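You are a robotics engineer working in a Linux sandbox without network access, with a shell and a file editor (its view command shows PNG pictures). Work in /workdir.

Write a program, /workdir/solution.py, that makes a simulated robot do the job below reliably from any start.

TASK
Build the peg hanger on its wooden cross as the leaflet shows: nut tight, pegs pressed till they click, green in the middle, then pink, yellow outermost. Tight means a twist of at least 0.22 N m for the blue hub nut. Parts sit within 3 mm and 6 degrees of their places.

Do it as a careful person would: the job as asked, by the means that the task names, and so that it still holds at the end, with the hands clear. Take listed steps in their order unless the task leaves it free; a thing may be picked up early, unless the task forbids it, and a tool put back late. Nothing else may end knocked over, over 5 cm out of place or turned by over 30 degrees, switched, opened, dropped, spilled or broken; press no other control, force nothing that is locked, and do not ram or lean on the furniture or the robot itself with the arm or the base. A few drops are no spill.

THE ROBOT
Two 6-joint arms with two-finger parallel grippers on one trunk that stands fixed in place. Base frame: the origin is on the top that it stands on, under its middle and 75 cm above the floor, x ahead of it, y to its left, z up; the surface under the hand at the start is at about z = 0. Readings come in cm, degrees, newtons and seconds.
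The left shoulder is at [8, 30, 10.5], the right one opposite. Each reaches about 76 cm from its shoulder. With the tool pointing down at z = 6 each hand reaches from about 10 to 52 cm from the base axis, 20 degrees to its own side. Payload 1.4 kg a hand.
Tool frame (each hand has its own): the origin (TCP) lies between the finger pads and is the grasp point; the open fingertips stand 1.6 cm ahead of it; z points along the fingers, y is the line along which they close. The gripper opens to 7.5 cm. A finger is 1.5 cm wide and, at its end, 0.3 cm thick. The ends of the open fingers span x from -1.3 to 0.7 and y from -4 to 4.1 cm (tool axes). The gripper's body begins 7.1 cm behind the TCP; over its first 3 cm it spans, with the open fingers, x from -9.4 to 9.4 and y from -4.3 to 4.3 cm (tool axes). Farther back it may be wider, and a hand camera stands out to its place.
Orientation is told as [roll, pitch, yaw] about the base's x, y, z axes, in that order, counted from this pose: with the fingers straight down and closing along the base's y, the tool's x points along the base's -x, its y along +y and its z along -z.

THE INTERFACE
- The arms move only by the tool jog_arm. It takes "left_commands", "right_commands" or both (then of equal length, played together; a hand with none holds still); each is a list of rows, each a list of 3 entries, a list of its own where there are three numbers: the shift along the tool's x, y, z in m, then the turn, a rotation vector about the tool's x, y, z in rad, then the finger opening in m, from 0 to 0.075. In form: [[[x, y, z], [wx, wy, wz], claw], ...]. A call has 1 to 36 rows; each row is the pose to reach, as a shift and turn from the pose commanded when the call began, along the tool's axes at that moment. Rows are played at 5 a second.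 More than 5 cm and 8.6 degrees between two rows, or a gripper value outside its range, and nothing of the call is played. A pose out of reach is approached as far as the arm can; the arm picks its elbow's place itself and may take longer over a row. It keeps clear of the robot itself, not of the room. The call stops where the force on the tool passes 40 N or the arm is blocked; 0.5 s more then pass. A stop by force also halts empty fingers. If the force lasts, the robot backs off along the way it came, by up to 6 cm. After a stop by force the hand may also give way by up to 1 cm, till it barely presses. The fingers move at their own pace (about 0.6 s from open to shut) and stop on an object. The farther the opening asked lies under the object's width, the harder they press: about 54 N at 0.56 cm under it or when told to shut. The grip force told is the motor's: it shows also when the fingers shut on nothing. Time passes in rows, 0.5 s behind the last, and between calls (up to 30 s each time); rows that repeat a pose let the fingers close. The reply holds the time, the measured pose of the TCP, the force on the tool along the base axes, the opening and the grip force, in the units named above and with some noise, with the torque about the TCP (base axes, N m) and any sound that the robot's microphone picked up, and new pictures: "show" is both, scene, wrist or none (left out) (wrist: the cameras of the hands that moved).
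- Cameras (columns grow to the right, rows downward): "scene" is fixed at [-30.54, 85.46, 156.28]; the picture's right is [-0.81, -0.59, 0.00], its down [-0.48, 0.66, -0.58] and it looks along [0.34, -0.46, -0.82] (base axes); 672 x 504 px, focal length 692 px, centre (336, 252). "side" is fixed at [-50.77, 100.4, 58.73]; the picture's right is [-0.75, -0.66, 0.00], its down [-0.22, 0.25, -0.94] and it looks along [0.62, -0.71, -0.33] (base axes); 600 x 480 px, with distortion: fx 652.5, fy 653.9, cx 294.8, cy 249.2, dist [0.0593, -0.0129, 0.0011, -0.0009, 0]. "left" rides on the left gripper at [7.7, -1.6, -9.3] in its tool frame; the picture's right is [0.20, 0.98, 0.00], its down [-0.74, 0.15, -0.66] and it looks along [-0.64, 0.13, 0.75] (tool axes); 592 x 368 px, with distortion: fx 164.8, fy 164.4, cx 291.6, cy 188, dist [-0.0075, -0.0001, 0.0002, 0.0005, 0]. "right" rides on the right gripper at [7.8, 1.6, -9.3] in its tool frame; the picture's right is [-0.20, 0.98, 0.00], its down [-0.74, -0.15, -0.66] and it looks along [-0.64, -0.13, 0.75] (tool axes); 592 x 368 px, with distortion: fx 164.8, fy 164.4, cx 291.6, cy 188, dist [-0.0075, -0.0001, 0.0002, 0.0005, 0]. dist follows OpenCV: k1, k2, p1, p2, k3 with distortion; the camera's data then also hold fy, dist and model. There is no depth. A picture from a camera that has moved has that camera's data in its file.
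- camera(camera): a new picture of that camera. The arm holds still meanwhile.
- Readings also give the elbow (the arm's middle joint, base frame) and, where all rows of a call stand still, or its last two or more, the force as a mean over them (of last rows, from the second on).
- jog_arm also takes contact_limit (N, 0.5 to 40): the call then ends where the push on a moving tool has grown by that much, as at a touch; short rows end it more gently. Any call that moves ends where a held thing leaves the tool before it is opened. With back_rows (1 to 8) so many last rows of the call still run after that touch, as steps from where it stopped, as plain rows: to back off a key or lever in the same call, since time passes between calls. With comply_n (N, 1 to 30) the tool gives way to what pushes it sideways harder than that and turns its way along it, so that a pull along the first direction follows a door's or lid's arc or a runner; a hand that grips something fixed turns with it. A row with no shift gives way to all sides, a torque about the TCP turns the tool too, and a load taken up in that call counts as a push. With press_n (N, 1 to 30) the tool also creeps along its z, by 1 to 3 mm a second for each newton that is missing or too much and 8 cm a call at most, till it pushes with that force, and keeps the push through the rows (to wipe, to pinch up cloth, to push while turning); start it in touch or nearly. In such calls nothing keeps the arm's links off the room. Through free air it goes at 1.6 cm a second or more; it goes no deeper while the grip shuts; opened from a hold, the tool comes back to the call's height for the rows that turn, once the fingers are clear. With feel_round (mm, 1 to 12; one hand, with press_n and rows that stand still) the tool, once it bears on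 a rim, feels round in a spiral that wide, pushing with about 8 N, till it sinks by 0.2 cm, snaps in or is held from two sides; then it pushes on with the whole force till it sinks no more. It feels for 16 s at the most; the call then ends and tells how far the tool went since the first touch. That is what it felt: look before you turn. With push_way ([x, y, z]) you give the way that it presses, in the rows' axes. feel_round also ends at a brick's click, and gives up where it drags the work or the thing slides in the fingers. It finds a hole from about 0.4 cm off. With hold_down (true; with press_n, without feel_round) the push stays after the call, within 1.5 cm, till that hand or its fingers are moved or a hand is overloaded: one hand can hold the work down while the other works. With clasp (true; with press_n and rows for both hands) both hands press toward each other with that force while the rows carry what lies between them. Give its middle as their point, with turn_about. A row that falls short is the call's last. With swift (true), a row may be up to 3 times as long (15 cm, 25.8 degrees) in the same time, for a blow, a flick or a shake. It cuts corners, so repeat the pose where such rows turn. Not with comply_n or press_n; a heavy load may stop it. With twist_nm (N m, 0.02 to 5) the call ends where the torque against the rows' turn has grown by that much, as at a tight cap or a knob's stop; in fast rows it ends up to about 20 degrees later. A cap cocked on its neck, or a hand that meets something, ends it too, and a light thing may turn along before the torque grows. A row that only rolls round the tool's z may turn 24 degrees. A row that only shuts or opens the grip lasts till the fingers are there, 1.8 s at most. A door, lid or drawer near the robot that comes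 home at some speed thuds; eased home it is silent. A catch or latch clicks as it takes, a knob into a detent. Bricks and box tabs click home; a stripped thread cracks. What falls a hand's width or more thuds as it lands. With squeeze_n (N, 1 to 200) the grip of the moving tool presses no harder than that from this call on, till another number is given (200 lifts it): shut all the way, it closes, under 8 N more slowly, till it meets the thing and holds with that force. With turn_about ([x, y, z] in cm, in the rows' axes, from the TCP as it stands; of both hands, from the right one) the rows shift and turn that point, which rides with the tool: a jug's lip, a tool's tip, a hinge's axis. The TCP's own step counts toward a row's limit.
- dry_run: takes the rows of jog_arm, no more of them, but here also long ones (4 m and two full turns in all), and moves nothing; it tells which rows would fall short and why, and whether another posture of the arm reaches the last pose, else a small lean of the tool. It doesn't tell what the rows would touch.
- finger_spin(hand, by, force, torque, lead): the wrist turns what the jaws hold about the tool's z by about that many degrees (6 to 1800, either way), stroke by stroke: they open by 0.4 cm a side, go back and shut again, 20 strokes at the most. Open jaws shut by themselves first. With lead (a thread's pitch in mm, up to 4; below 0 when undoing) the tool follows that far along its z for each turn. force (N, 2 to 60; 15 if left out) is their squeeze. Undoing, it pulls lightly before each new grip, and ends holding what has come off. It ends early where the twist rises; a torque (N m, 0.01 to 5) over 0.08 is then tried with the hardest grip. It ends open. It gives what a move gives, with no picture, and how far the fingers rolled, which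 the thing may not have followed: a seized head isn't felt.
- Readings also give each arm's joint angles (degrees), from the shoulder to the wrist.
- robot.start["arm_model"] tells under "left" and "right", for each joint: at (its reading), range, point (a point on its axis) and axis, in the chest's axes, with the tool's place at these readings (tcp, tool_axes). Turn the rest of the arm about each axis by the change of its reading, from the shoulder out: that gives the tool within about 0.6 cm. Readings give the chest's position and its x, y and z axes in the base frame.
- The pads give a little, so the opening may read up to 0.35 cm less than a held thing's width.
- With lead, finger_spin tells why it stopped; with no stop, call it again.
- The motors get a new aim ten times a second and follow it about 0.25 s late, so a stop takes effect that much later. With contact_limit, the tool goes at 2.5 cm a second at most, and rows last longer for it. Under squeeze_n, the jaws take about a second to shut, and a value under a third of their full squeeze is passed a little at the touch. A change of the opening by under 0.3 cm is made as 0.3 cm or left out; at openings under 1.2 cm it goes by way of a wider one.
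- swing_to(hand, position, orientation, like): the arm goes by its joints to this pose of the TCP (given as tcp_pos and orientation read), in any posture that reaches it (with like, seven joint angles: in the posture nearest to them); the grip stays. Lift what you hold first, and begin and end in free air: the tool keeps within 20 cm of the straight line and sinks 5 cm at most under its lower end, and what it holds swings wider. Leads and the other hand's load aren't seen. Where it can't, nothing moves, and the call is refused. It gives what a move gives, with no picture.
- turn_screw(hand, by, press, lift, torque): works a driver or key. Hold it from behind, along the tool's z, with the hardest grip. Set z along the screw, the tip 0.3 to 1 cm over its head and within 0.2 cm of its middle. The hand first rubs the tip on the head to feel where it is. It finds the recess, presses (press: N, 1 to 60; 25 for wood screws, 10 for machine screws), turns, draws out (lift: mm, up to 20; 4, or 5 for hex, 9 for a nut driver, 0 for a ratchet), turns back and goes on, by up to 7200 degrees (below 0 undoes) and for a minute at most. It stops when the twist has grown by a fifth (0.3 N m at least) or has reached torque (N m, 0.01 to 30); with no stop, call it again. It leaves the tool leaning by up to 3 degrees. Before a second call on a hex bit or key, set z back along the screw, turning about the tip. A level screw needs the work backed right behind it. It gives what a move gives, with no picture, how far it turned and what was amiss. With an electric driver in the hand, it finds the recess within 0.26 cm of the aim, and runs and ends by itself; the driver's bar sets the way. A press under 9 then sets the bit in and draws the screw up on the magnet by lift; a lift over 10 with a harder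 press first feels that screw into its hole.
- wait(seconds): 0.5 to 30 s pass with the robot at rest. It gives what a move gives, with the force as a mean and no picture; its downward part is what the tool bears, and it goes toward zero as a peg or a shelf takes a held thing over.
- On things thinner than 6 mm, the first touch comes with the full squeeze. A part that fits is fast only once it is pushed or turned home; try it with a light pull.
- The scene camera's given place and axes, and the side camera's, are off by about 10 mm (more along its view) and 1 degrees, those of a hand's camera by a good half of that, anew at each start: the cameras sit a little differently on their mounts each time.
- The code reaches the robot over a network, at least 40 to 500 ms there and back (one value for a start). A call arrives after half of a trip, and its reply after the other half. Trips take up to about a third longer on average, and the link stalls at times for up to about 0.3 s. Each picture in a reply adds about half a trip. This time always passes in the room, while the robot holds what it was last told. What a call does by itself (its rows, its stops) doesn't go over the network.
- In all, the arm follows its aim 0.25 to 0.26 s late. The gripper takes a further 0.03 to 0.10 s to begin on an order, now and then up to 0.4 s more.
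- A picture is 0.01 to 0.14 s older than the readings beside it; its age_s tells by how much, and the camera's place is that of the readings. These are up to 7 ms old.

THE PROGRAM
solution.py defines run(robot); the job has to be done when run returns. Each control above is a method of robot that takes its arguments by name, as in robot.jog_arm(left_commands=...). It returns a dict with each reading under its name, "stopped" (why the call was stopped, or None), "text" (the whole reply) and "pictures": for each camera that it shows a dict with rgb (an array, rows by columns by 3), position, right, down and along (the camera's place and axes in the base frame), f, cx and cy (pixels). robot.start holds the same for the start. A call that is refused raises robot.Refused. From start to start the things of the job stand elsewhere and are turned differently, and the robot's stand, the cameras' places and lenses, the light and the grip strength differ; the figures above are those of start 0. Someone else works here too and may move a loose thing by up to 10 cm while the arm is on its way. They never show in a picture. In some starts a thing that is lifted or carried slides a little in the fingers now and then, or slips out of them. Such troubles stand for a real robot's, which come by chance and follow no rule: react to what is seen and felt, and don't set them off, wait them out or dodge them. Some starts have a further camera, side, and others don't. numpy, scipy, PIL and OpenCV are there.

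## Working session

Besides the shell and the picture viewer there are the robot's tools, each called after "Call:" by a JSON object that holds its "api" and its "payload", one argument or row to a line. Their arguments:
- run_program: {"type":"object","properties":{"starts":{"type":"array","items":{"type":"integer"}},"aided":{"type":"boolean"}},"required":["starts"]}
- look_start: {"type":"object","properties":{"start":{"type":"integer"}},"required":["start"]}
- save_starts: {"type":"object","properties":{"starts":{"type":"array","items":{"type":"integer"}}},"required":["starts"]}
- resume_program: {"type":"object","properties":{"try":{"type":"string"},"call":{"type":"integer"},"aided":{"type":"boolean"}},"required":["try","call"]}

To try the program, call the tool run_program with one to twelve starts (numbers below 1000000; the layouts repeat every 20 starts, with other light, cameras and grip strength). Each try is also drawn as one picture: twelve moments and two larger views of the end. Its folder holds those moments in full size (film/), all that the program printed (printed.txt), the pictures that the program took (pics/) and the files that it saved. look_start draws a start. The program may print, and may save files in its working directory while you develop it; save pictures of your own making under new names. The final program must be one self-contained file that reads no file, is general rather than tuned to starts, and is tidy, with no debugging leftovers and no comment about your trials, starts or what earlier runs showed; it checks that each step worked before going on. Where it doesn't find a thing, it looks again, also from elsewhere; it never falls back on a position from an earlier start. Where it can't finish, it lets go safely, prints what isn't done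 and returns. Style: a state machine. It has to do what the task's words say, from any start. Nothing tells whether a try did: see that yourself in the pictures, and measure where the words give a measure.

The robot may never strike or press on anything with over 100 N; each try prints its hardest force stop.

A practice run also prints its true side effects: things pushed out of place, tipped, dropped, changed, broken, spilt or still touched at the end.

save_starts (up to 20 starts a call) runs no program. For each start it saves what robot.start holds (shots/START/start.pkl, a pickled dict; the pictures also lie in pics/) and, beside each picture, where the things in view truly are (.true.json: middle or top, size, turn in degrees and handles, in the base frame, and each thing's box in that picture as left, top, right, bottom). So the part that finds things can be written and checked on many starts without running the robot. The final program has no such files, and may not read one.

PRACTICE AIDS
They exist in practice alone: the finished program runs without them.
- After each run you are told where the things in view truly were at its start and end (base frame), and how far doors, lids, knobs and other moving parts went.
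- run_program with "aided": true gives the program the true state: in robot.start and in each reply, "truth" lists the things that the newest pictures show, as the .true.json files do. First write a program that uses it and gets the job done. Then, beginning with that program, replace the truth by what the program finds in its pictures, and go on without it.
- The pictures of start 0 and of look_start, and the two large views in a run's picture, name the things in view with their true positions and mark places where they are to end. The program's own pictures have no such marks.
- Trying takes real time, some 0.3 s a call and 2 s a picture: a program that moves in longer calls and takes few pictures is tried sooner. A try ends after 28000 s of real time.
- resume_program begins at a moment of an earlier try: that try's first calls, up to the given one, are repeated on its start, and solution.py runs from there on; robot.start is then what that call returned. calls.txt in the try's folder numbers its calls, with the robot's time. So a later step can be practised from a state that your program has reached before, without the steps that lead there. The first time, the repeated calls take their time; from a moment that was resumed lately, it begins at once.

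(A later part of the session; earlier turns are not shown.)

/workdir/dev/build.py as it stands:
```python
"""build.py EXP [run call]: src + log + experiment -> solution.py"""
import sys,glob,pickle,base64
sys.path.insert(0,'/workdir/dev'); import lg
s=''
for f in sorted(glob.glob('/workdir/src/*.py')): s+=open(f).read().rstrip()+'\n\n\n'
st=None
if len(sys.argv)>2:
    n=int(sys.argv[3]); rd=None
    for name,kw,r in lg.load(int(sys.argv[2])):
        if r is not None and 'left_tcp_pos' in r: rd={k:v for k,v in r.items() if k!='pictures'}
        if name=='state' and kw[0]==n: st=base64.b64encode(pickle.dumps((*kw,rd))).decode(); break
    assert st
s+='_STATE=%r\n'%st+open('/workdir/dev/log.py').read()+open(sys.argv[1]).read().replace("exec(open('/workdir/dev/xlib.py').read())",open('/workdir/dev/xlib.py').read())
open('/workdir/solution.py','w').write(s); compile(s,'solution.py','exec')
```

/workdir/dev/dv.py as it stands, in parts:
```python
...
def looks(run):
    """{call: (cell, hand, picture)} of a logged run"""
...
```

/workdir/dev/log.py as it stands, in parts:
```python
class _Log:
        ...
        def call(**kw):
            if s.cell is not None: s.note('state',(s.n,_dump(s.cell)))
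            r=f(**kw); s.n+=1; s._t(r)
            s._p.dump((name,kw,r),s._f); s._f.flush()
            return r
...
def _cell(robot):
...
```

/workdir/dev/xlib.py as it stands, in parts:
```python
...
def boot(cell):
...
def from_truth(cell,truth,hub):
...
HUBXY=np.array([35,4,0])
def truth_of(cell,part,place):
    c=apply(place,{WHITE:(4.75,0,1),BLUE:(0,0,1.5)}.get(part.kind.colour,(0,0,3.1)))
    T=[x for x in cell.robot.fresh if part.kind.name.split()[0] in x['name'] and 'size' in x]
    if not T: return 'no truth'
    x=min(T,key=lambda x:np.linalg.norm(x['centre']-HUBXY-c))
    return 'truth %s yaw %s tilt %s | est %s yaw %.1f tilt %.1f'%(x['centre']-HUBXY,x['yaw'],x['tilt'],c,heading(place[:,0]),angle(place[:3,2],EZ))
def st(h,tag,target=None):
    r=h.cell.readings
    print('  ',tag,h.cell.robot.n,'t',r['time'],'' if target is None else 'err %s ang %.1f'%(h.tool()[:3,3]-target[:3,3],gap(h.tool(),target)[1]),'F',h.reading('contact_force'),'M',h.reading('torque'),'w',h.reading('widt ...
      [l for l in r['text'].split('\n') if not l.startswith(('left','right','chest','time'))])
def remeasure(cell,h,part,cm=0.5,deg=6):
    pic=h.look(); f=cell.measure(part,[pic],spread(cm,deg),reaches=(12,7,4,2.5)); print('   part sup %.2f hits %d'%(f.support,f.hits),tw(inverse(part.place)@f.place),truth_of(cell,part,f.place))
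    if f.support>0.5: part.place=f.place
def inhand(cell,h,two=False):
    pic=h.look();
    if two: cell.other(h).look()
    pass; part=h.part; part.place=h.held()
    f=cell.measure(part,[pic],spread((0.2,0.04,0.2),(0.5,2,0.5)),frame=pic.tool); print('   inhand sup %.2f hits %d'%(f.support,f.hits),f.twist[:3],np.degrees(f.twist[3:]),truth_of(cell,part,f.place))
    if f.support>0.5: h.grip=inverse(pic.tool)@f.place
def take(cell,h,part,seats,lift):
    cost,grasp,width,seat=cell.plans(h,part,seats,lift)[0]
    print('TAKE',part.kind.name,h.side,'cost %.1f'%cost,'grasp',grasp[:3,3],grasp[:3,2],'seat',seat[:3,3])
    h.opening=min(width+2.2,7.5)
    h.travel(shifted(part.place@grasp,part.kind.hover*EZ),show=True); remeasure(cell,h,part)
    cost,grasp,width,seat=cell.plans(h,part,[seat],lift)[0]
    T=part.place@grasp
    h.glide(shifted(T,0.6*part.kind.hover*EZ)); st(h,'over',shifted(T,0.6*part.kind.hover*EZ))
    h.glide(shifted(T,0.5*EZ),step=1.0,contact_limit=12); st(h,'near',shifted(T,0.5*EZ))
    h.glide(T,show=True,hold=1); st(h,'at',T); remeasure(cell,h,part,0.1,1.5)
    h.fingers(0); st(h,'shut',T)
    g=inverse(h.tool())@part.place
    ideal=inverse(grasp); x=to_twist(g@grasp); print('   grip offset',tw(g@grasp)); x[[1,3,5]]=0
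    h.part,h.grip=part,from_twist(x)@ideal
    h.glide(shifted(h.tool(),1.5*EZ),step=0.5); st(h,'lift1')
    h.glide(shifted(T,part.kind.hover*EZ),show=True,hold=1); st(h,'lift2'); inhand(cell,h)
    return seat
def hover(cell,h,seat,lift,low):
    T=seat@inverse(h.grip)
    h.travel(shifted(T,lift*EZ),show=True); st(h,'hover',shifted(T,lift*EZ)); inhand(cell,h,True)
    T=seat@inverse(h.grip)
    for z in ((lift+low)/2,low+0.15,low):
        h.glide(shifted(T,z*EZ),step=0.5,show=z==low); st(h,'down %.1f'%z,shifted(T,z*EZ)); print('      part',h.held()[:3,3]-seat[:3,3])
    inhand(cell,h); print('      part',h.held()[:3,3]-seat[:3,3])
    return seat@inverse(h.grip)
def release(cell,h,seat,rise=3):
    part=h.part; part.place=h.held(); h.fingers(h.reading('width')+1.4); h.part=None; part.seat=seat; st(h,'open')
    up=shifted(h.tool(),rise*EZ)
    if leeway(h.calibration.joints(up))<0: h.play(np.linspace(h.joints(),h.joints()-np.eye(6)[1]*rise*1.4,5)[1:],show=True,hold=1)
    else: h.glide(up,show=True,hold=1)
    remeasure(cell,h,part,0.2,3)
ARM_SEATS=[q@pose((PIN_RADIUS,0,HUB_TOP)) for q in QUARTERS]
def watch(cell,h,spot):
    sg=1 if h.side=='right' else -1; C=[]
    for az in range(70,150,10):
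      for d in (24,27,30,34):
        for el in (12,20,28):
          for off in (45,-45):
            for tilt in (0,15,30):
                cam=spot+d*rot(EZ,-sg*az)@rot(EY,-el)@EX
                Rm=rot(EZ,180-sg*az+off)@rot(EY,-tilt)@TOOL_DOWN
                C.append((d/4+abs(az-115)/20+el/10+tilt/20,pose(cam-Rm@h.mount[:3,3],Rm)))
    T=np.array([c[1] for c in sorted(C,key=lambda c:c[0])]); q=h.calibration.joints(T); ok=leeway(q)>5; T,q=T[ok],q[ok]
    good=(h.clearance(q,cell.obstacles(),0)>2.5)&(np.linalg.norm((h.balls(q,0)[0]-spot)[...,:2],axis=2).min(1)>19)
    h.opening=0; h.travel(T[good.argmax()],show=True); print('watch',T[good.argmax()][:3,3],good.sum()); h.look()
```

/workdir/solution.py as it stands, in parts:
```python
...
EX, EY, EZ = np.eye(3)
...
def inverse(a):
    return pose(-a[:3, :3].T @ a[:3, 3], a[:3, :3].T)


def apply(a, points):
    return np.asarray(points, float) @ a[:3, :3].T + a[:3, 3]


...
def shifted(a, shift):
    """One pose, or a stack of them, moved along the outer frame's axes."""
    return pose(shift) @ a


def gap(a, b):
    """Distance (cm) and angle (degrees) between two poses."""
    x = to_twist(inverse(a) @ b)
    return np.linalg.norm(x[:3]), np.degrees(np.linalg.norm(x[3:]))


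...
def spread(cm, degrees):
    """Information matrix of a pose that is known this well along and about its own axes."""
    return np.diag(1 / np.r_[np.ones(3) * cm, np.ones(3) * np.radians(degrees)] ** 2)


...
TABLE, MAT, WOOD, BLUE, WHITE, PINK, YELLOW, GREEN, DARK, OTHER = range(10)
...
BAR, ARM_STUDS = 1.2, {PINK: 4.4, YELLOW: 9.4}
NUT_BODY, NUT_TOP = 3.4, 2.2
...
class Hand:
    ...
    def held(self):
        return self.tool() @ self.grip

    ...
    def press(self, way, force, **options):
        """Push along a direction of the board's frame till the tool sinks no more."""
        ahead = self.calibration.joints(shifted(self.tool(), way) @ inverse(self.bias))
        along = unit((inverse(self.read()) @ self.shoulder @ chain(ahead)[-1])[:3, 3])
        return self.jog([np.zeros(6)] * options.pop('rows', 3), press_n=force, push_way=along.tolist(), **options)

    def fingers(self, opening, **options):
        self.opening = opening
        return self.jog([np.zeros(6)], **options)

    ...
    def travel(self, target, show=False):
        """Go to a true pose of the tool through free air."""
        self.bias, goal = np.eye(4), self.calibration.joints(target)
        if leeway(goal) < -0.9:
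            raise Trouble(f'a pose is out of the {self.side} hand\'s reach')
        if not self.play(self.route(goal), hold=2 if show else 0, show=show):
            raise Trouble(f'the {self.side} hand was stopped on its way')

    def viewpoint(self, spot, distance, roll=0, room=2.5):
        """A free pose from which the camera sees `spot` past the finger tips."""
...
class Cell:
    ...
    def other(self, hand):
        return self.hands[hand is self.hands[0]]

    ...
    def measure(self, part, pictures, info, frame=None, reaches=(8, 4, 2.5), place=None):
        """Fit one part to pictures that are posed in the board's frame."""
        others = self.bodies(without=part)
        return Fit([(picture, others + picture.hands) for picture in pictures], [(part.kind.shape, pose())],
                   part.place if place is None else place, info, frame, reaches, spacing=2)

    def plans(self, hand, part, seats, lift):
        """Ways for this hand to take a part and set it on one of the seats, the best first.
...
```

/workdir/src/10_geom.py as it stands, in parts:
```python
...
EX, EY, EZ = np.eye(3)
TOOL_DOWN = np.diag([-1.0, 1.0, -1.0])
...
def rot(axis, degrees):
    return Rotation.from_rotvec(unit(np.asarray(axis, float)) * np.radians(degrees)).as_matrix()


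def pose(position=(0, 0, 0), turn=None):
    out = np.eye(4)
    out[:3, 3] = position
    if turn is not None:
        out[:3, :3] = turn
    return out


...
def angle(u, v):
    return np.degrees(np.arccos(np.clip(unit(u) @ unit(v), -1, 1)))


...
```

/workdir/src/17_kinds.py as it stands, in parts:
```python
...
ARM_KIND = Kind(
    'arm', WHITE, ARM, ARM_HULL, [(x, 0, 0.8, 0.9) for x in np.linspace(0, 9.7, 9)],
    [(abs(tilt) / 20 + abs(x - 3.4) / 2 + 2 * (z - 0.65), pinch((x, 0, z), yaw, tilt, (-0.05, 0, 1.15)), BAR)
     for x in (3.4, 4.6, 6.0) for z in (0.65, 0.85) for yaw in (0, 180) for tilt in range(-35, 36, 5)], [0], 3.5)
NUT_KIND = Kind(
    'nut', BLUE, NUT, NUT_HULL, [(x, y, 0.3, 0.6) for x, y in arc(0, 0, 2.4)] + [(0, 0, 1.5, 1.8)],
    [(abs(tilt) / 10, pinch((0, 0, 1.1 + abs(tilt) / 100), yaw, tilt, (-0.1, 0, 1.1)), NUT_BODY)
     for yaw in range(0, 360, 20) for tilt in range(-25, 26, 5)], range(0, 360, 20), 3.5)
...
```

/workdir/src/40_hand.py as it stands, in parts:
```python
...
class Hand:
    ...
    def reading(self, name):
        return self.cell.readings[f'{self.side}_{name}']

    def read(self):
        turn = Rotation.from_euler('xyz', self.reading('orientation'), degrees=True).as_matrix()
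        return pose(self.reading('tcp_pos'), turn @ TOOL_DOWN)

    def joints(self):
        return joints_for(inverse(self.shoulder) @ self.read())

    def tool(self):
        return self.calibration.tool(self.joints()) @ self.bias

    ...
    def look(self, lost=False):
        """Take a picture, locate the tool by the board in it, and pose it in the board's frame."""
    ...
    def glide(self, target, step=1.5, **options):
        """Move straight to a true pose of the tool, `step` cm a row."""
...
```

View /workdir/v/a.png

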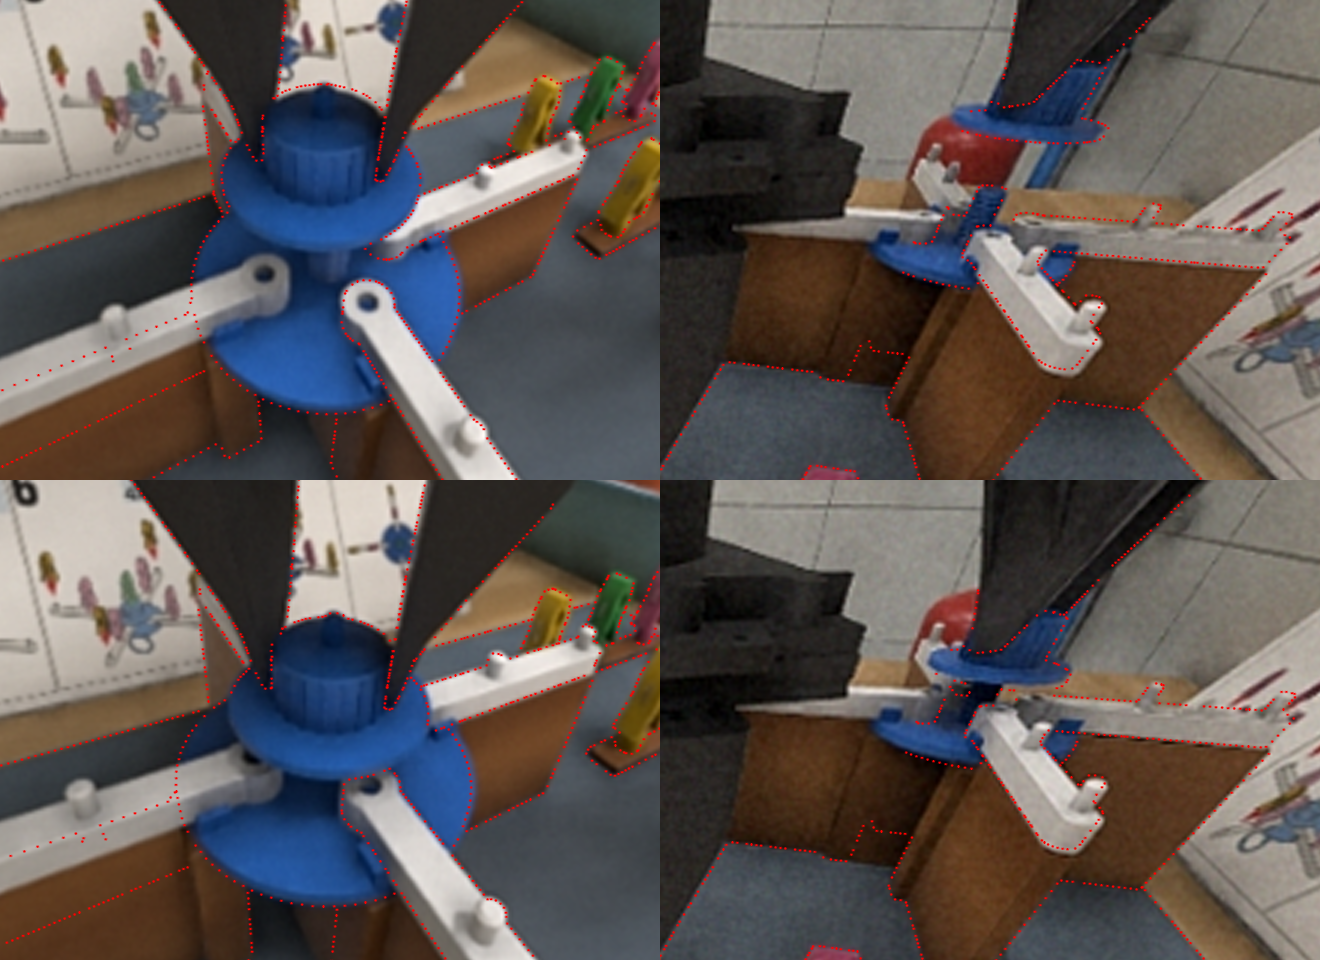

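```bash
cd /workdir && export OMP_NUM_THREADS=1 && cat > dev/e3.py <<'E'
exec(open('/workdir/dev/xlib.py').read())
def run(robot):
    cell=_cell(robot); L,R=cell.hands
    for p in cell.parts:
        if p.kind is ARM_KIND: p.place=p.seat
    nut=[p for p in cell.parts if p.kind is NUT_KIND][0]; nut.place=pose((0,0,10.5))
    L.opening=5.0
    ys=np.arange(-180,180,10); T=np.array([pose((0,0,12.7),rot(EZ,y)@TOOL_DOWN) for y in ys]); q=L.calibration.joints(T)
    print([(int(y),int(j[5]),round(j[3])) for y,j in zip(ys,q) if abs(j[5])<120])
    k=np.argmin(np.abs(q[:,5]+70)); L.glide(T[k]); L.glide(T[k],show=True); st(L,'at',T[k]); remeasure(cell,L,nut,0.2,1); R.look()
    for i in range(5):
        r=cell.call('finger_spin',hand='left',by=360,force=25,torque=0.3,lead=3); st(L,'spin'); print(L.reading('joint angles'),L.tool()[:3,3],angle(L.tool()[:3,2],-EZ))
        remeasure(cell,L,nut,0.3,1); R.look()
        print([x for x in cell.robot.fresh if 'hub' in x['name']])
        if nut.place[2,3]<9.6 and i>2: break
E
python dev/build.py dev/e3.py 5 83; grep -n "^8[0-4] \|^5[0-4] " runs/005_start0/calls.txt
```

```text
50:50 130.8 s jog_arm
51:51 135.4 s jog_arm
52:52 137.2 s jog_arm
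53:53 138.6 s jog_arm
54:54 139.7 s jog_arm
80:80 202.0 s camera
81:81 220.0 s jog_arm
82:82 220.6 s camera
83:83 222.3 s jog_arm
84:84 223.6 s jog_arm
```

Call:
{"api": "resume_program", "payload": {
  "try": "005_start0",
  "call": 83,
  "aided": true
}}

```text
start 0: the program ran to its end; ended at 240 s after 18 calls; force stops 0; side effects: none; picture: runs/006_start0/film.png
truly, at the start (base frame, cm): white hanger arm middle [23.5, 37.0, 1.8], turned 17.0 degrees; white hanger arm middle [44.4, 22.4, 2.4], turned 170.0 degrees; white hanger arm middle [38.2, 31.0, 2.7], turned 0.0 degrees; white hanger arm middle [28.2, 24.8, 1.8], turned 97.0 degrees; blue hub nut middle [39.2, 45.8, 1.5], turned -36.0 degrees; green hanger peg middle [41.5, -21.0, 4.5], turned -90.0 degrees; pink hanger peg middle [27.5, -15.0, 4.5], turned -90.0 degrees; pink hanger peg middle [27.5, -27.0, 4.5], turned -90.0 degrees; pink hanger peg middle [34.5, -21.0, 4.5], turned -90.0 degrees; pink hanger peg middle [41.5, -27.0, 4.5], turned -90.0 degrees; yellow hanger peg middle [27.5, -21.0, 4.5], turned -90.0 degrees; yellow hanger peg middle [34.5, -15.0, 4.5], turned -90.0 degrees; yellow hanger peg middle [34.5, -27.0, 4.5], turned -90.0 degrees; yellow hanger peg middle [41.5, -15.0, 4.5], turned -90.0 degrees; blue hanger hub middle [35.0, 4.0, 5.9], turned -90.0 degrees; pale blue wash basin middle [58.0, -48.7, 5.0], turned -90.0 degrees
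truly, at the end (base frame, cm): white hanger arm middle [28.8, -1.2, 1.4], turned -44.0 degrees; white hanger arm middle [34.4, 11.2, 9.3], turned 93.0 degrees; white hanger arm middle [42.2, 4.2, 9.3], turned 0.0 degrees; white hanger arm middle [27.9, 3.8, 9.3], turned 180.0 degrees; blue hub nut middle [39.2, 45.8, 1.5], turned -36.0 degrees; green hanger peg middle [41.5, -21.0, 4.5], turned -90.0 degrees; pink hanger peg middle [27.5, -15.0, 4.5], turned -90.0 degrees; pink hanger peg middle [27.5, -27.0, 4.5], turned -90.0 degrees; pink hanger peg middle [34.5, -21.0, 4.5], turned -90.0 degrees; pink hanger peg middle [41.5, -27.0, 4.5], turned -90.0 degrees; yellow hanger peg middle [27.5, -21.0, 4.5], turned -90.0 degrees; yellow hanger peg middle [34.5, -15.0, 4.5], turned -90.0 degrees; yellow hanger peg middle [34.5, -27.0, 4.5], turned -90.0 degrees; yellow hanger peg middle [41.5, -15.0, 4.5], turned -90.0 degrees; blue hanger hub middle [35.0, 4.0, 5.9], turned -87.0 degrees; peg hanger board middle [35.0, 4.0, 4.1], turned -90.0 degrees
 [-0.04, 0.01, -0.01] w 0.0 41.3 the jaws are shut, and hold nothing ['fingers rolled: 0.0', 'strokes: 0', 'stopped: the jaws are shut, and hold nothing']
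[35.1, 29.1, 0.0, 69.0, 87.0, 85.2, 73.8] [-2.02  0.43 12.55] 5.650108652370142
   look 94 left sup 0.95 hits 410 sur 0.9 [-0.02  0.02 -0.05] [-0.1  0.   0. ] 
   part sup 0.16 hits 6 [-0.38  0.39 -0.05] [ 0.   0.3 -0. ] truth [ 4.2 41.8  1.5] yaw -36.0 tilt 0 | est [-0.37  0.39 11.95] yaw -0.0 tilt 0.3
   look 95 right sup 0.92 hits 374 sur 0.5 [-0.01 -0.01 -0.02] [-0. -0. -0.] 
[{'name': 'blue hub nut', 'centre': [39.2, 45.8, 1.5], 'size': [5.8, 5.8, 3.0], 'yaw': -36.0, 'tilt': 0, 'foot_top_z': [0.0, 3.0]}, {'name': 'blue hanger hub', 'centre': [35.0, 4.0, 5.9], 'size': [9.2, 9.2, 9.4], 'yaw': -87.0, 'tilt': 0, 'foot_top_z': [1.2, 10.6]}]
   spin 96 t 235.1  F [-0.9, 0.0, -0.8] M [0.01, -0.01, 0.02] w 0.0 41.3 the jaws are shut, and hold nothing ['fingers rolled: 0.0', 'strokes: 0', 'stopped: the jaws are shut, and hold nothing']
[35.2, 29.1, 0.0, 68.9, 87.0, 85.2, 73.8] [-2.01  0.43 12.55] 5.6359213678733715
   look 97 left sup 0.95 hits 414 sur 0.9 [-0.03  0.01 -0.05] [-0.1  0.   0. ] 
   part sup 0.19 hits 7 [-0.38  0.37 -0.03] [ 0.   0.2 -0. ] truth [ 4.2 41.8  1.5] yaw -36.0 tilt 0 | est [-0.37  0.37 11.97] yaw -0.0 tilt 0.2
   look 98 right sup 0.93 hits 377 sur 0.4 [-0.01 -0.   -0.02] [-0. -0.  0.] 
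[{'name': 'blue hub nut', 'centre': [39.2, 45.8, 1.5], 'size': [5.8, 5.8, 3.0], 'yaw': -36.0, 'tilt': 0, 'foot_top_z': [0.0, 3.0]}, {'name': 'blue hanger hub', 'centre': [35.0, 4.0, 5.9], 'size': [9.2, 9.2, 9.4], 'yaw': -87.0, 'tilt': 0, 'foot_top_z': [1.2, 10.6]}]
   spin 99 t 238.7  F [-0.1, -0.1, -0.7] M [-0.01, -0.01, 0.0] w 0.0 41.6 the jaws are shut, and hold nothing ['fingers rolled: 0.0', 'strokes: 0', 'stopped: the jaws are shut, and hold nothing']
[35.2, 29.2, 0.0, 68.9, 87.0, 85.2, 73.8] [-2.01  0.41 12.55] 5.6327063970185165
   look 100 left sup 0.96 hits 415 sur 0.8 [-0.02  0.01 -0.04] [-0.1  0.   0. ] 
   part sup 0.08 hits 3 [-0.29  0.24 -0.14] [-0.1 -0.1 -0. ] truth [ 4.2 41.8  1.5] yaw -36.0 tilt 0 | est [-0.29  0.24 11.86] yaw -0.0 tilt 0.1
   look 101 right sup 0.92 hits 375 sur 0.6 [-0.   -0.   -0.02] [-0.  -0.1 -0. ] 
[{'name': 'blue hub nut', 'centre': [39.2, 45.8, 1.5], 'size': [5.8, 5.8, 3.0], 'yaw': -36.0, 'tilt': 0, 'foot_top_z': [0.0, 3.0]}, {'name': 'blue hanger hub', 'centre': [35.0, 4.0, 5.9], 'size': [9.2, 9.2, 9.4], 'yaw': -87.0, 'tilt': 0, 'foot_top_z': [1.2, 10.6]}]
```

```bash
cd /workdir && head -12 runs/006_start0/printed.txt | cut -c1-400; paste <(sed -n '28,36p;46,50p;62,66p;78,84p' runs/005_start0/calls.txt) <(sed -n '28,36p;46,50p;62,66p;78,84p' runs/006_start0/calls.txt); ls runs/006_start0
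```

```text
[(-160, 114, 80), (-150, 103, 81), (-140, 93, 81), (-130, 83, 82), (-120, 74, 83), (-110, 64, 84), (-100, 55, 85), (-90, 45, 86), (-80, 36, 87), (-70, 27, 88), (-60, 18, 88), (-50, 9, 88), (-40, 0, 88), (-30, -8, 88), (-20, -17, 87), (-10, -26, 87), (0, -35, 86), (10, -45, 85), (20, -54, 84), (30, -63, 83), (40, -73, 82), (50, -83, 81), (60, -93, 80), (70, -103, 80), (80, -114, 79)]
   at 85 t 218.9 err [-1.63  0.35 -0.19] ang 4.8 F [1.1, -0.9, -0.8] M [0.05, -0.07, -0.02] w 4.97 0.1 None []
   look 85 left sup 0.96 hits 380 sur 2.2 [ 0.07  0.1  -0.09] [-0.2  0.1  0.1] 
   part sup 0.06 hits 3 [-0.16 -0.02 -0.06] [ 0.  -0.1 -0. ] truth [ 4.2 41.8  1.5] yaw -36.0 tilt 0 | est [-0.16 -0.02 11.94] yaw -0.0 tilt 0.1
   look 86 right sup 0.93 hits 380 sur 0.8 [-0.03  0.   -0.03] [-0.1 -0.1  0. ] 
   spin 87 t 224.4  F [-1.2, 0.3, -1.1] M [-0.02, -0.02, -0.02] w 0.0 41.4 the jaws are shut, and hold nothing ['fingers rolled: 0.0', 'strokes: 0', 'stopped: the jaws are shut, and hold nothing']
[35.1, 29.1, 0.0, 69.0, 87.0, 85.2, 73.8] [-1.94  0.48 12.5 ] 5.621670142379561
   look 88 left sup 0.94 hits 409 sur 1.2 [-0.04  0.03 -0.06] [-0.1 -0.   0.1] 
   part sup 0.09 hits 3 [-0.48 -0.27 -0.53] [ 0. -0. -0.] truth [ 4.2 41.8  1.5] yaw -36.0 tilt 0 | est [-0.48 -0.27 11.47] yaw -0.0 tilt 0.1
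   look 89 right sup 0.92 hits 376 sur 0.6 [-0.02 -0.   -0.02] [-0.  -0.1 -0. ] 
[{'name': 'blue hub nut', 'centre': [39.2, 45.8, 1.5], 'size': [5.8, 5.8, 3.0], 'yaw': -36.0, 'tilt': 0, 'foot_top_z': [0.0, 3.0]}, {'name': 'blue hanger hub', 'centre': [35.0, 4.0, 5.9], 'size': [9.2, 9.2, 9.4], 'yaw': -87.0, 'tilt': 0, 'foot_top_z': [1.2, 10.6]}]
   spin 90 t 228.0  F [-0.3, 1.1, 0.0] M [-0.01, 0.0, -0.02] w 0.0 41.4 the jaws are shut, and hold nothing ['fingers rolled: 0.0', 'strokes: 0', 'stopped: the jaws are shut, and hold nothing']
28 61.2 s jog_arm	28 61.2 s jog_arm
29 62.2 s jog_arm	29 62.2 s jog_arm
30 64.8 s jog_arm	30 64.8 s jog_arm
31 77.9 s jog_arm	31 77.9 s jog_arm
32 79.5 s jog_arm	32 79.5 s jog_arm
33 80.8 s jog_arm	33 80.8 s jog_arm
34 86.7 s jog_arm	34 86.7 s jog_arm
35 90.3 s jog_arm	35 90.3 s jog_arm
36 92.2 s jog_arm	36 92.2 s jog_arm
46 108.4 s jog_arm	46 108.4 s jog_arm
47 127.0 s jog_arm	47 127.0 s jog_arm
48 127.7 s camera	48 127.7 s camera
49 129.3 s jog_arm	49 129.3 s jog_arm
50 130.8 s jog_arm	50 130.8 s jog_arm
62 153.6 s jog_arm	62 153.9 s jog_arm
63 172.5 s jog_arm	63 161.3 s jog_arm
64 173.1 s camera	64 161.9 s camera
65 174.7 s jog_arm	65 163.5 s jog_arm
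66 176.2 s jog_arm	66 165.1 s jog_arm
78 198.8 s jog_arm	78 187.8 s jog_arm
79 201.4 s jog_arm	79 189.8 s jog_arm
80 202.0 s camera	80 190.4 s camera
81 220.0 s jog_arm	81 210.9 s jog_arm
82 220.6 s camera	82 211.6 s camera
83 222.3 s jog_arm	83 213.4 s jog_arm
84 223.6 s jog_arm	84 217.6 s jog_arm
calls.txt
film
film.png
log.pkl
pics
printed.txt
solution.py
```

View /workdir/runs/006_start0/film.png

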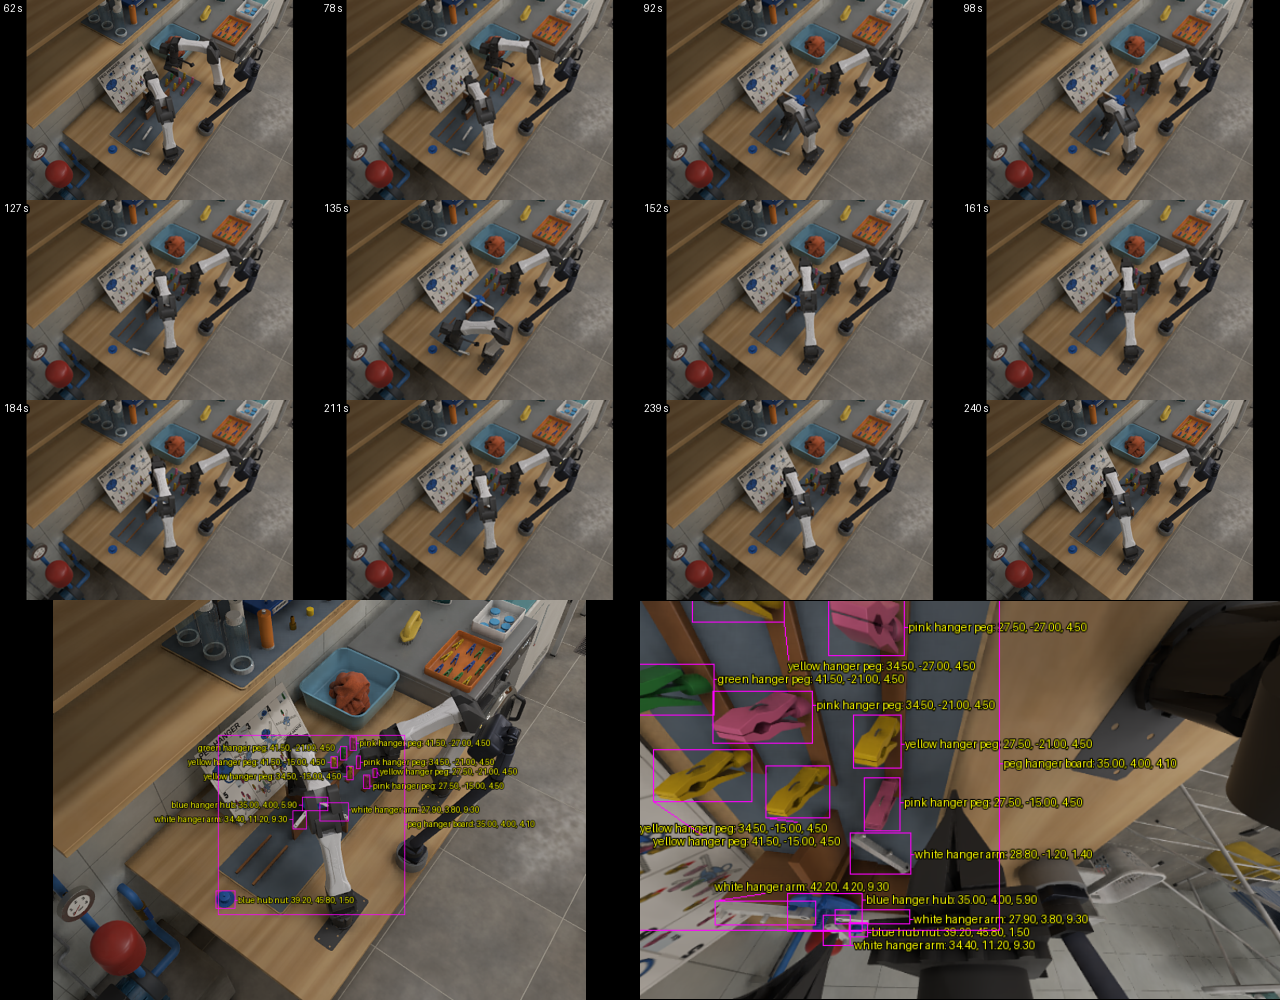

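```bash
cd /workdir && export OMP_NUM_THREADS=1
python - <<'E'
s=open('/workdir/dev/xlib.py').read()
a=s.index('def inhand'); b=s.index('def take')
s=s[:a]+'''def inhand(cell,h,two=False):
    pic=h.look(); pics=[pic]+([cell.other(h).look()] if two else [])
    part=h.part; part.place=h.held()
    f=cell.measure(part,pics,spread((0.15,0.07 if two else 0.04,0.15),(0.5,1.5,0.5)),frame=pic.tool); print('   inhand%d sup %.2f hits %d'%(len(pics),f.support,f.hits),f.twist[:3],np.degrees(f.twist[3:]),truth_of(cell,part,f.place))
    if f.support>0.5: h.grip=inverse(pic.tool)@f.place
'''+s[b:]
s=s.replace("    h.glide(shifted(T,part.kind.hover*EZ),show=True,hold=1); st(h,'lift2'); inhand(cell,h)","    h.glide(shifted(T,part.kind.hover*EZ)); st(h,'lift2')")
s=s.replace("    inhand(cell,h); print('      part',h.held()[:3,3]-seat[:3,3])\n    return","    inhand(cell,h,True); print('      part',h.held()[:3,3]-seat[:3,3])\n    return")
s=s.replace("st(h,'down %.1f'%z,shifted(T,z*EZ)); print('      part',h.held()[:3,3]-seat[:3,3])","st(h,'down %.1f'%z,shifted(T,z*EZ))")
s=s.replace("    h.opening=0; h.travel(T[good.argmax()]","    if gap(h.tool(),T[good.argmax()])[0]<3: return\n    h.opening=0; h.travel(T[good.argmax()]")
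s=s.replace("if not l.startswith(('left','right','chest','time'))])","if not l.startswith(('left_','right_','chest','time','left joints','right joints','stopped in'))])").replace("r['stopped'],","(r['stopped'] or '')[:60],")
open('/workdir/dev/xlib.py','w').write(s)
E
cat > dev/e4.py <<'E'
exec(open('/workdir/dev/xlib.py').read())
def off(h,seat): return h.held()[:3,3]-seat[:3,3]
def run(robot):
    cell=_cell(robot); L,R=cell.hands
    from_truth(cell,robot.start['truth'],HUBXY)
    boot(cell)
    SP=np.array([0,0,10.]); watch(cell,R,SP)
    free=list(ARM_SEATS)
    for k in range(4):
        arms=[p for p in cell.parts if p.kind is ARM_KIND and p.seat is None]
        opts=[(pl[0][0],i) for i,p in enumerate(arms) for pl in [cell.plans(L,p,free[:1],2.5)] if pl]
        part=arms[min(opts)[1]]
        seat=take(cell,L,part,free[:1],2.5); free=free[1:]
        T=hover(cell,L,seat,2.5,1.25)
        if k==1: T=shifted(T,(0,0.25,0)); L.glide(shifted(T,1.2*EZ))
        L.glide(shifted(T,-0.2*EZ),step=0.2,contact_limit=6); st(L,'put',T); print('      part',off(L,seat))
        if off(L,seat)[2]>0.4:
            L.press(-EZ,6,feel_round=4); st(L,'feel'); print('      part',off(L,seat))
        inhand(cell,L,True)
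        release(cell,L,seat)
    nut=[p for p in cell.parts if p.kind is NUT_KIND][0]
    seat=take(cell,L,nut,[pose((0,0,9.5))],2.8)
    T=hover(cell,L,seat,2.8,1.5)
    L.glide(shifted(T,0.6*EZ),step=0.2,contact_limit=6,show=True); st(L,'put',T); inhand(cell,L,True); print('      part',off(L,seat))
    nut.place=L.held(); L.fingers(5.0); L.part=None
    ys=np.arange(-180,180,10); T=np.array([pose((0,0,12.7),rot(EZ,y)@TOOL_DOWN) for y in ys]); q=L.calibration.joints(T)
    k=np.argmin(np.abs(q[:,5]+70)); L.glide(shifted(L.tool(),0.5*EZ)); L.travel(T[k]); L.glide(T[k],show=True); st(L,'at',T[k]); remeasure(cell,L,nut,0.2,1); R.look()
    for i in range(7):
        r=cell.call('finger_spin',hand='left',by=360,force=25,torque=0.3,lead=3); st(L,'spin'); print(L.reading('joint angles'),L.tool()[:3,3],angle(L.tool()[:3,2],-EZ))
        L.opening=L.reading('width'); nut.place=pose((0,0,L.tool()[2,3]-2.2))
        remeasure(cell,L,nut,0.3,1); R.look()
        print([(x['centre'],x['yaw']) for x in cell.robot.fresh if 'hub' in x['name']])
        if r.get('fingers rolled',0)<200: break
    L.opening=5.5; L.fingers(5.5)
    pics=[]
    for roll,spot in ((0,(0,0,10)),(80,(0,0,10)),(-80,(0,0,10))):
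        L.travel(L.viewpoint(np.array(spot,float),8,roll),show=True); pics.append(L.look())
    pics.append(R.look())
    for p in cell.parts:
        if p.kind is ARM_KIND:
            f=cell.measure(p,pics,spread((0.15,0.15,0.02),(0.3,0.2,4)),place=p.seat,reaches=(14,8,4,2.5)); p.place=f.place; print('arm %.2f'%f.support,truth_of(cell,p,p.place))
    f=cell.measure(nut,pics,spread((0.15,0.15,0.3),0.3),place=pose((0,0,9.5))); nut.place=f.place; print('nut %.2f'%f.support,truth_of(cell,nut,nut.place))
    arms=[p for p in cell.parts if p.kind is ARM_KIND]
    jobs=[(GREEN,pose(apply(nut.place,(0,0,NUT_TOP)),rot(EZ,90)))]+[(c,a.place@pose((ARM_STUDS[c],0,BAR))) for c in (PINK,YELLOW) for a in arms]
    for n,(c,seat) in enumerate(jobs):
        opts=[(pl[0][0]+(h is L)*0.7,i,j) for j,h in enumerate(cell.hands) for i,p in enumerate(cell.parts) if p.kind.colour==c and p.seat is None for pl in [cell.plans(h,p,[seat],1.8)] if pl]
        if not opts: print('NO PLAN',c,seat[:3,3]); continue
        _,i,j=min(opts); h,part=cell.hands[j],cell.parts[i]; o=cell.other(h)
        if h is L: R.opening=0; R.travel(pose((-8,-48,16),rot(EZ,0)@rot(EY,-10)@TOOL_DOWN))
        else: watch(cell,L,SP)
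        seat=take(cell,h,part,[seat],1.8)
        if h is L: L.travel(shifted(seat@inverse(L.grip),1.8*EZ)); watch(cell,R,SP)
        T=hover(cell,h,seat,1.8,1.1)
        h.glide(shifted(T,-0.2*EZ),step=0.2,contact_limit=6); st(h,'put',T); inhand(cell,h,True); print('      part',off(h,seat))
        for force,opt in ((10,{}),(18,{}),(28,{}),(28,dict(feel_round=4))):
            h.press(-EZ,force,rows=6,**opt); st(h,'press %d %s'%(force,opt)); print('      part',off(h,seat))
            if 'click' in cell.readings['text']: break
        inhand(cell,h,True)
        release(cell,h,seat,rise=4.5)
E
python dev/build.py dev/e4.py
```

```text
(no output)
```

Call:
{"api": "run_program", "payload": {
  "starts": [0],
  "aided": true
}}

```text
start 0: the program crashed; ended at 502 s after 229 calls; force stops 0; side effects: hanger peg pink is still touched; picture: runs/007_start0/film.png
truly, at the start (base frame, cm): white hanger arm middle [23.5, 37.0, 1.8], turned 17.0 degrees; white hanger arm middle [44.4, 22.4, 2.4], turned 170.0 degrees; white hanger arm middle [38.2, 31.0, 2.7], turned 0.0 degrees; white hanger arm middle [28.2, 24.8, 1.8], turned 97.0 degrees; blue hub nut middle [39.2, 45.8, 1.5], turned -36.0 degrees; green hanger peg middle [41.5, -21.0, 4.5], turned -90.0 degrees; pink hanger peg middle [27.5, -15.0, 4.5], turned -90.0 degrees; pink hanger peg middle [27.5, -27.0, 4.5], turned -90.0 degrees; pink hanger peg middle [34.5, -21.0, 4.5], turned -90.0 degrees; pink hanger peg middle [41.5, -27.0, 4.5], turned -90.0 degrees; yellow hanger peg middle [27.5, -21.0, 4.5], turned -90.0 degrees; yellow hanger peg middle [34.5, -15.0, 4.5], turned -90.0 degrees; yellow hanger peg middle [34.5, -27.0, 4.5], turned -90.0 degrees; yellow hanger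 peg middle [41.5, -15.0, 4.5], turned -90.0 degrees; blue hanger hub middle [35.0, 4.0, 5.9], turned -90.0 degrees; pale blue wash basin middle [58.0, -48.7, 5.0], turned -90.0 degrees
truly, at the end (base frame, cm): white hanger arm middle [34.7, -3.1, 9.3], turned -92.0 degrees; white hanger arm middle [35.2, 11.3, 9.3], turned 90.0 degrees; white hanger arm middle [42.2, 3.8, 9.3], turned -1.0 degrees; white hanger arm middle [27.9, 4.2, 9.3], turned -179.0 degrees; blue hub nut middle [35.1, 4.1, 11.9], turned 27.0 degrees; green hanger peg middle [35.1, 4.1, 15.6], turned -89.0 degrees; pink hanger peg middle [34.8, -2.7, 12.5], turned -91.0 degrees; pink hanger peg middle [35.2, 10.9, 12.5], turned -89.0 degrees; pink hanger peg middle [41.8, 3.8, 12.5], turned -179.0 degrees; pink hanger peg middle [28.3, 4.0, 12.5], turned -178.0 degrees; yellow hanger peg middle [27.5, -20.9, 4.5], turned -90.0 degrees; yellow hanger peg middle [34.5, -14.9, 4.5], turned -90.0 degrees; yellow hanger peg middle [34.5, -26.9, 4.5], turned -90.0 degrees; yellow hanger peg middle [41.5, -14.9, 4.5], turned -90.0 degrees; blue hanger hub middle [35.1, 4.1, 5.9], turned -92.0 degrees; peg hanger board middle [35.0, 4.1, 4.1], turned -90.0 degrees
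0.05, 0.02] w 1.22 53.7  []
   look 220 right sup 0.95 hits 720 sur 1.5 [-0.03 -0.03 -0.06] [-0.1 -0.1 -0. ] 
   look 221 left sup 0.92 hits 467 sur 0.2 [-0.    0.01  0.  ] [ 0. -0.  0.] 
   inhand2 sup 0.75 hits 38 [ 0.01  0.   -0.05] [ 0.13  0.44 -0.04] truth [-6.7  0.2 12.6] yaw -179.0 tilt 1 | est [-6.91  0.23 12.7 ] yaw -179.6 tilt 0.3
      part [-0.07  0.03  0.16]
   press 10 {} 222 t 477.1  F [0.4, 1.6, 9.7] M [-0.13, 0.04, 0.0] w 1.22 54.2  []
      part [-0.05  0.06  0.05]
   press 18 {} 223 t 479.0  F [-1.2, -0.6, 14.2] M [-0.19, 0.26, -0.1] w 1.22 53.9  ['heard: snap']
      part [-0.06  0.06 -0.12]
   press 28 {} 224 t 480.9  F [-2.8, -4.2, 22.1] M [-0.32, 0.42, -0.11] w 1.22 54.3  []
      part [ 0.01  0.11 -0.23]
   press 28 {'feel_round': 4} 225 t 497.9  F [-1.4, -2.6, 8.9] M [-0.12, 0.0, -0.03] w 1.22 53.9  ['the right tool went since the first touch: [0.07, -0.06, 0.02]']
      part [ 0.09  0.03 -0.1 ]
   look 226 right sup 0.94 hits 717 sur 1.5 [0.08 0.03 0.05] [ 0.   0.  -0.2] 
   look 227 left sup 0.91 hits 465 sur 0.2 [-0.01  0.01  0.  ] [ 0. -0.  0.] 
   inhand2 sup 0.78 hits 42 [ 0.04 -0.01 -0.02] [ 0.05  0.35 -0.01] truth [-6.7 -0.1 12.5] yaw -179.0 tilt 5 | est [-6.91 -0.08 12.55] yaw -179.6 tilt 5.4
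   open 228 t 500.3  F [0.0, -0.3, 1.1] M [-0.01, -0.08, 0.01] w 2.62 0.1  []
   look 229 right sup 0.95 hits 681 sur 2.5 [-0.13 -0.13  0.01] [-0.1 -0.1  0.1] 
   part sup 0.96 hits 44 [0.09 0.1  0.06] [ 1.9 -1.9 -0.6] truth [-6.7  0.  12.5] yaw -178.0 tilt 3 | est [-6.9  -0.09 12.6 ] yaw 179.9 tilt 2.9
TAKE yellow peg right cost 0.9 grasp [ 0.49 -0.    4.08] [-0.26  0.   -0.97] seat [ -0.24 -11.82   9.48]
Traceback (most recent call last):
  File "solution.py", line 1138, in run
    seat=take(cell,h,part,[seat],1.8)
  File "solution.py", line 1045, in take
    h.travel(shifted(part.place@grasp,part.kind.hover*EZ),show=True); remeasure(cell,h,part)
    ~~~~~~~~^^^^^^^^^^^^^^^^^^^^^^^^^^^^^^^^^^^^^^^^^^^^^^^^^^^^^^^^
  File "solution.py", line 852, in travel
    if not self.play(self.route(goal), hold=2 if show else 0, show=show):
                     ~~~~~~~~~~^^^^^^
  File "solution.py", line 840, in route
    raise Trouble(f'the {self.side} hand finds no clear way')
<run_path>.Trouble: the right hand finds no clear way
```

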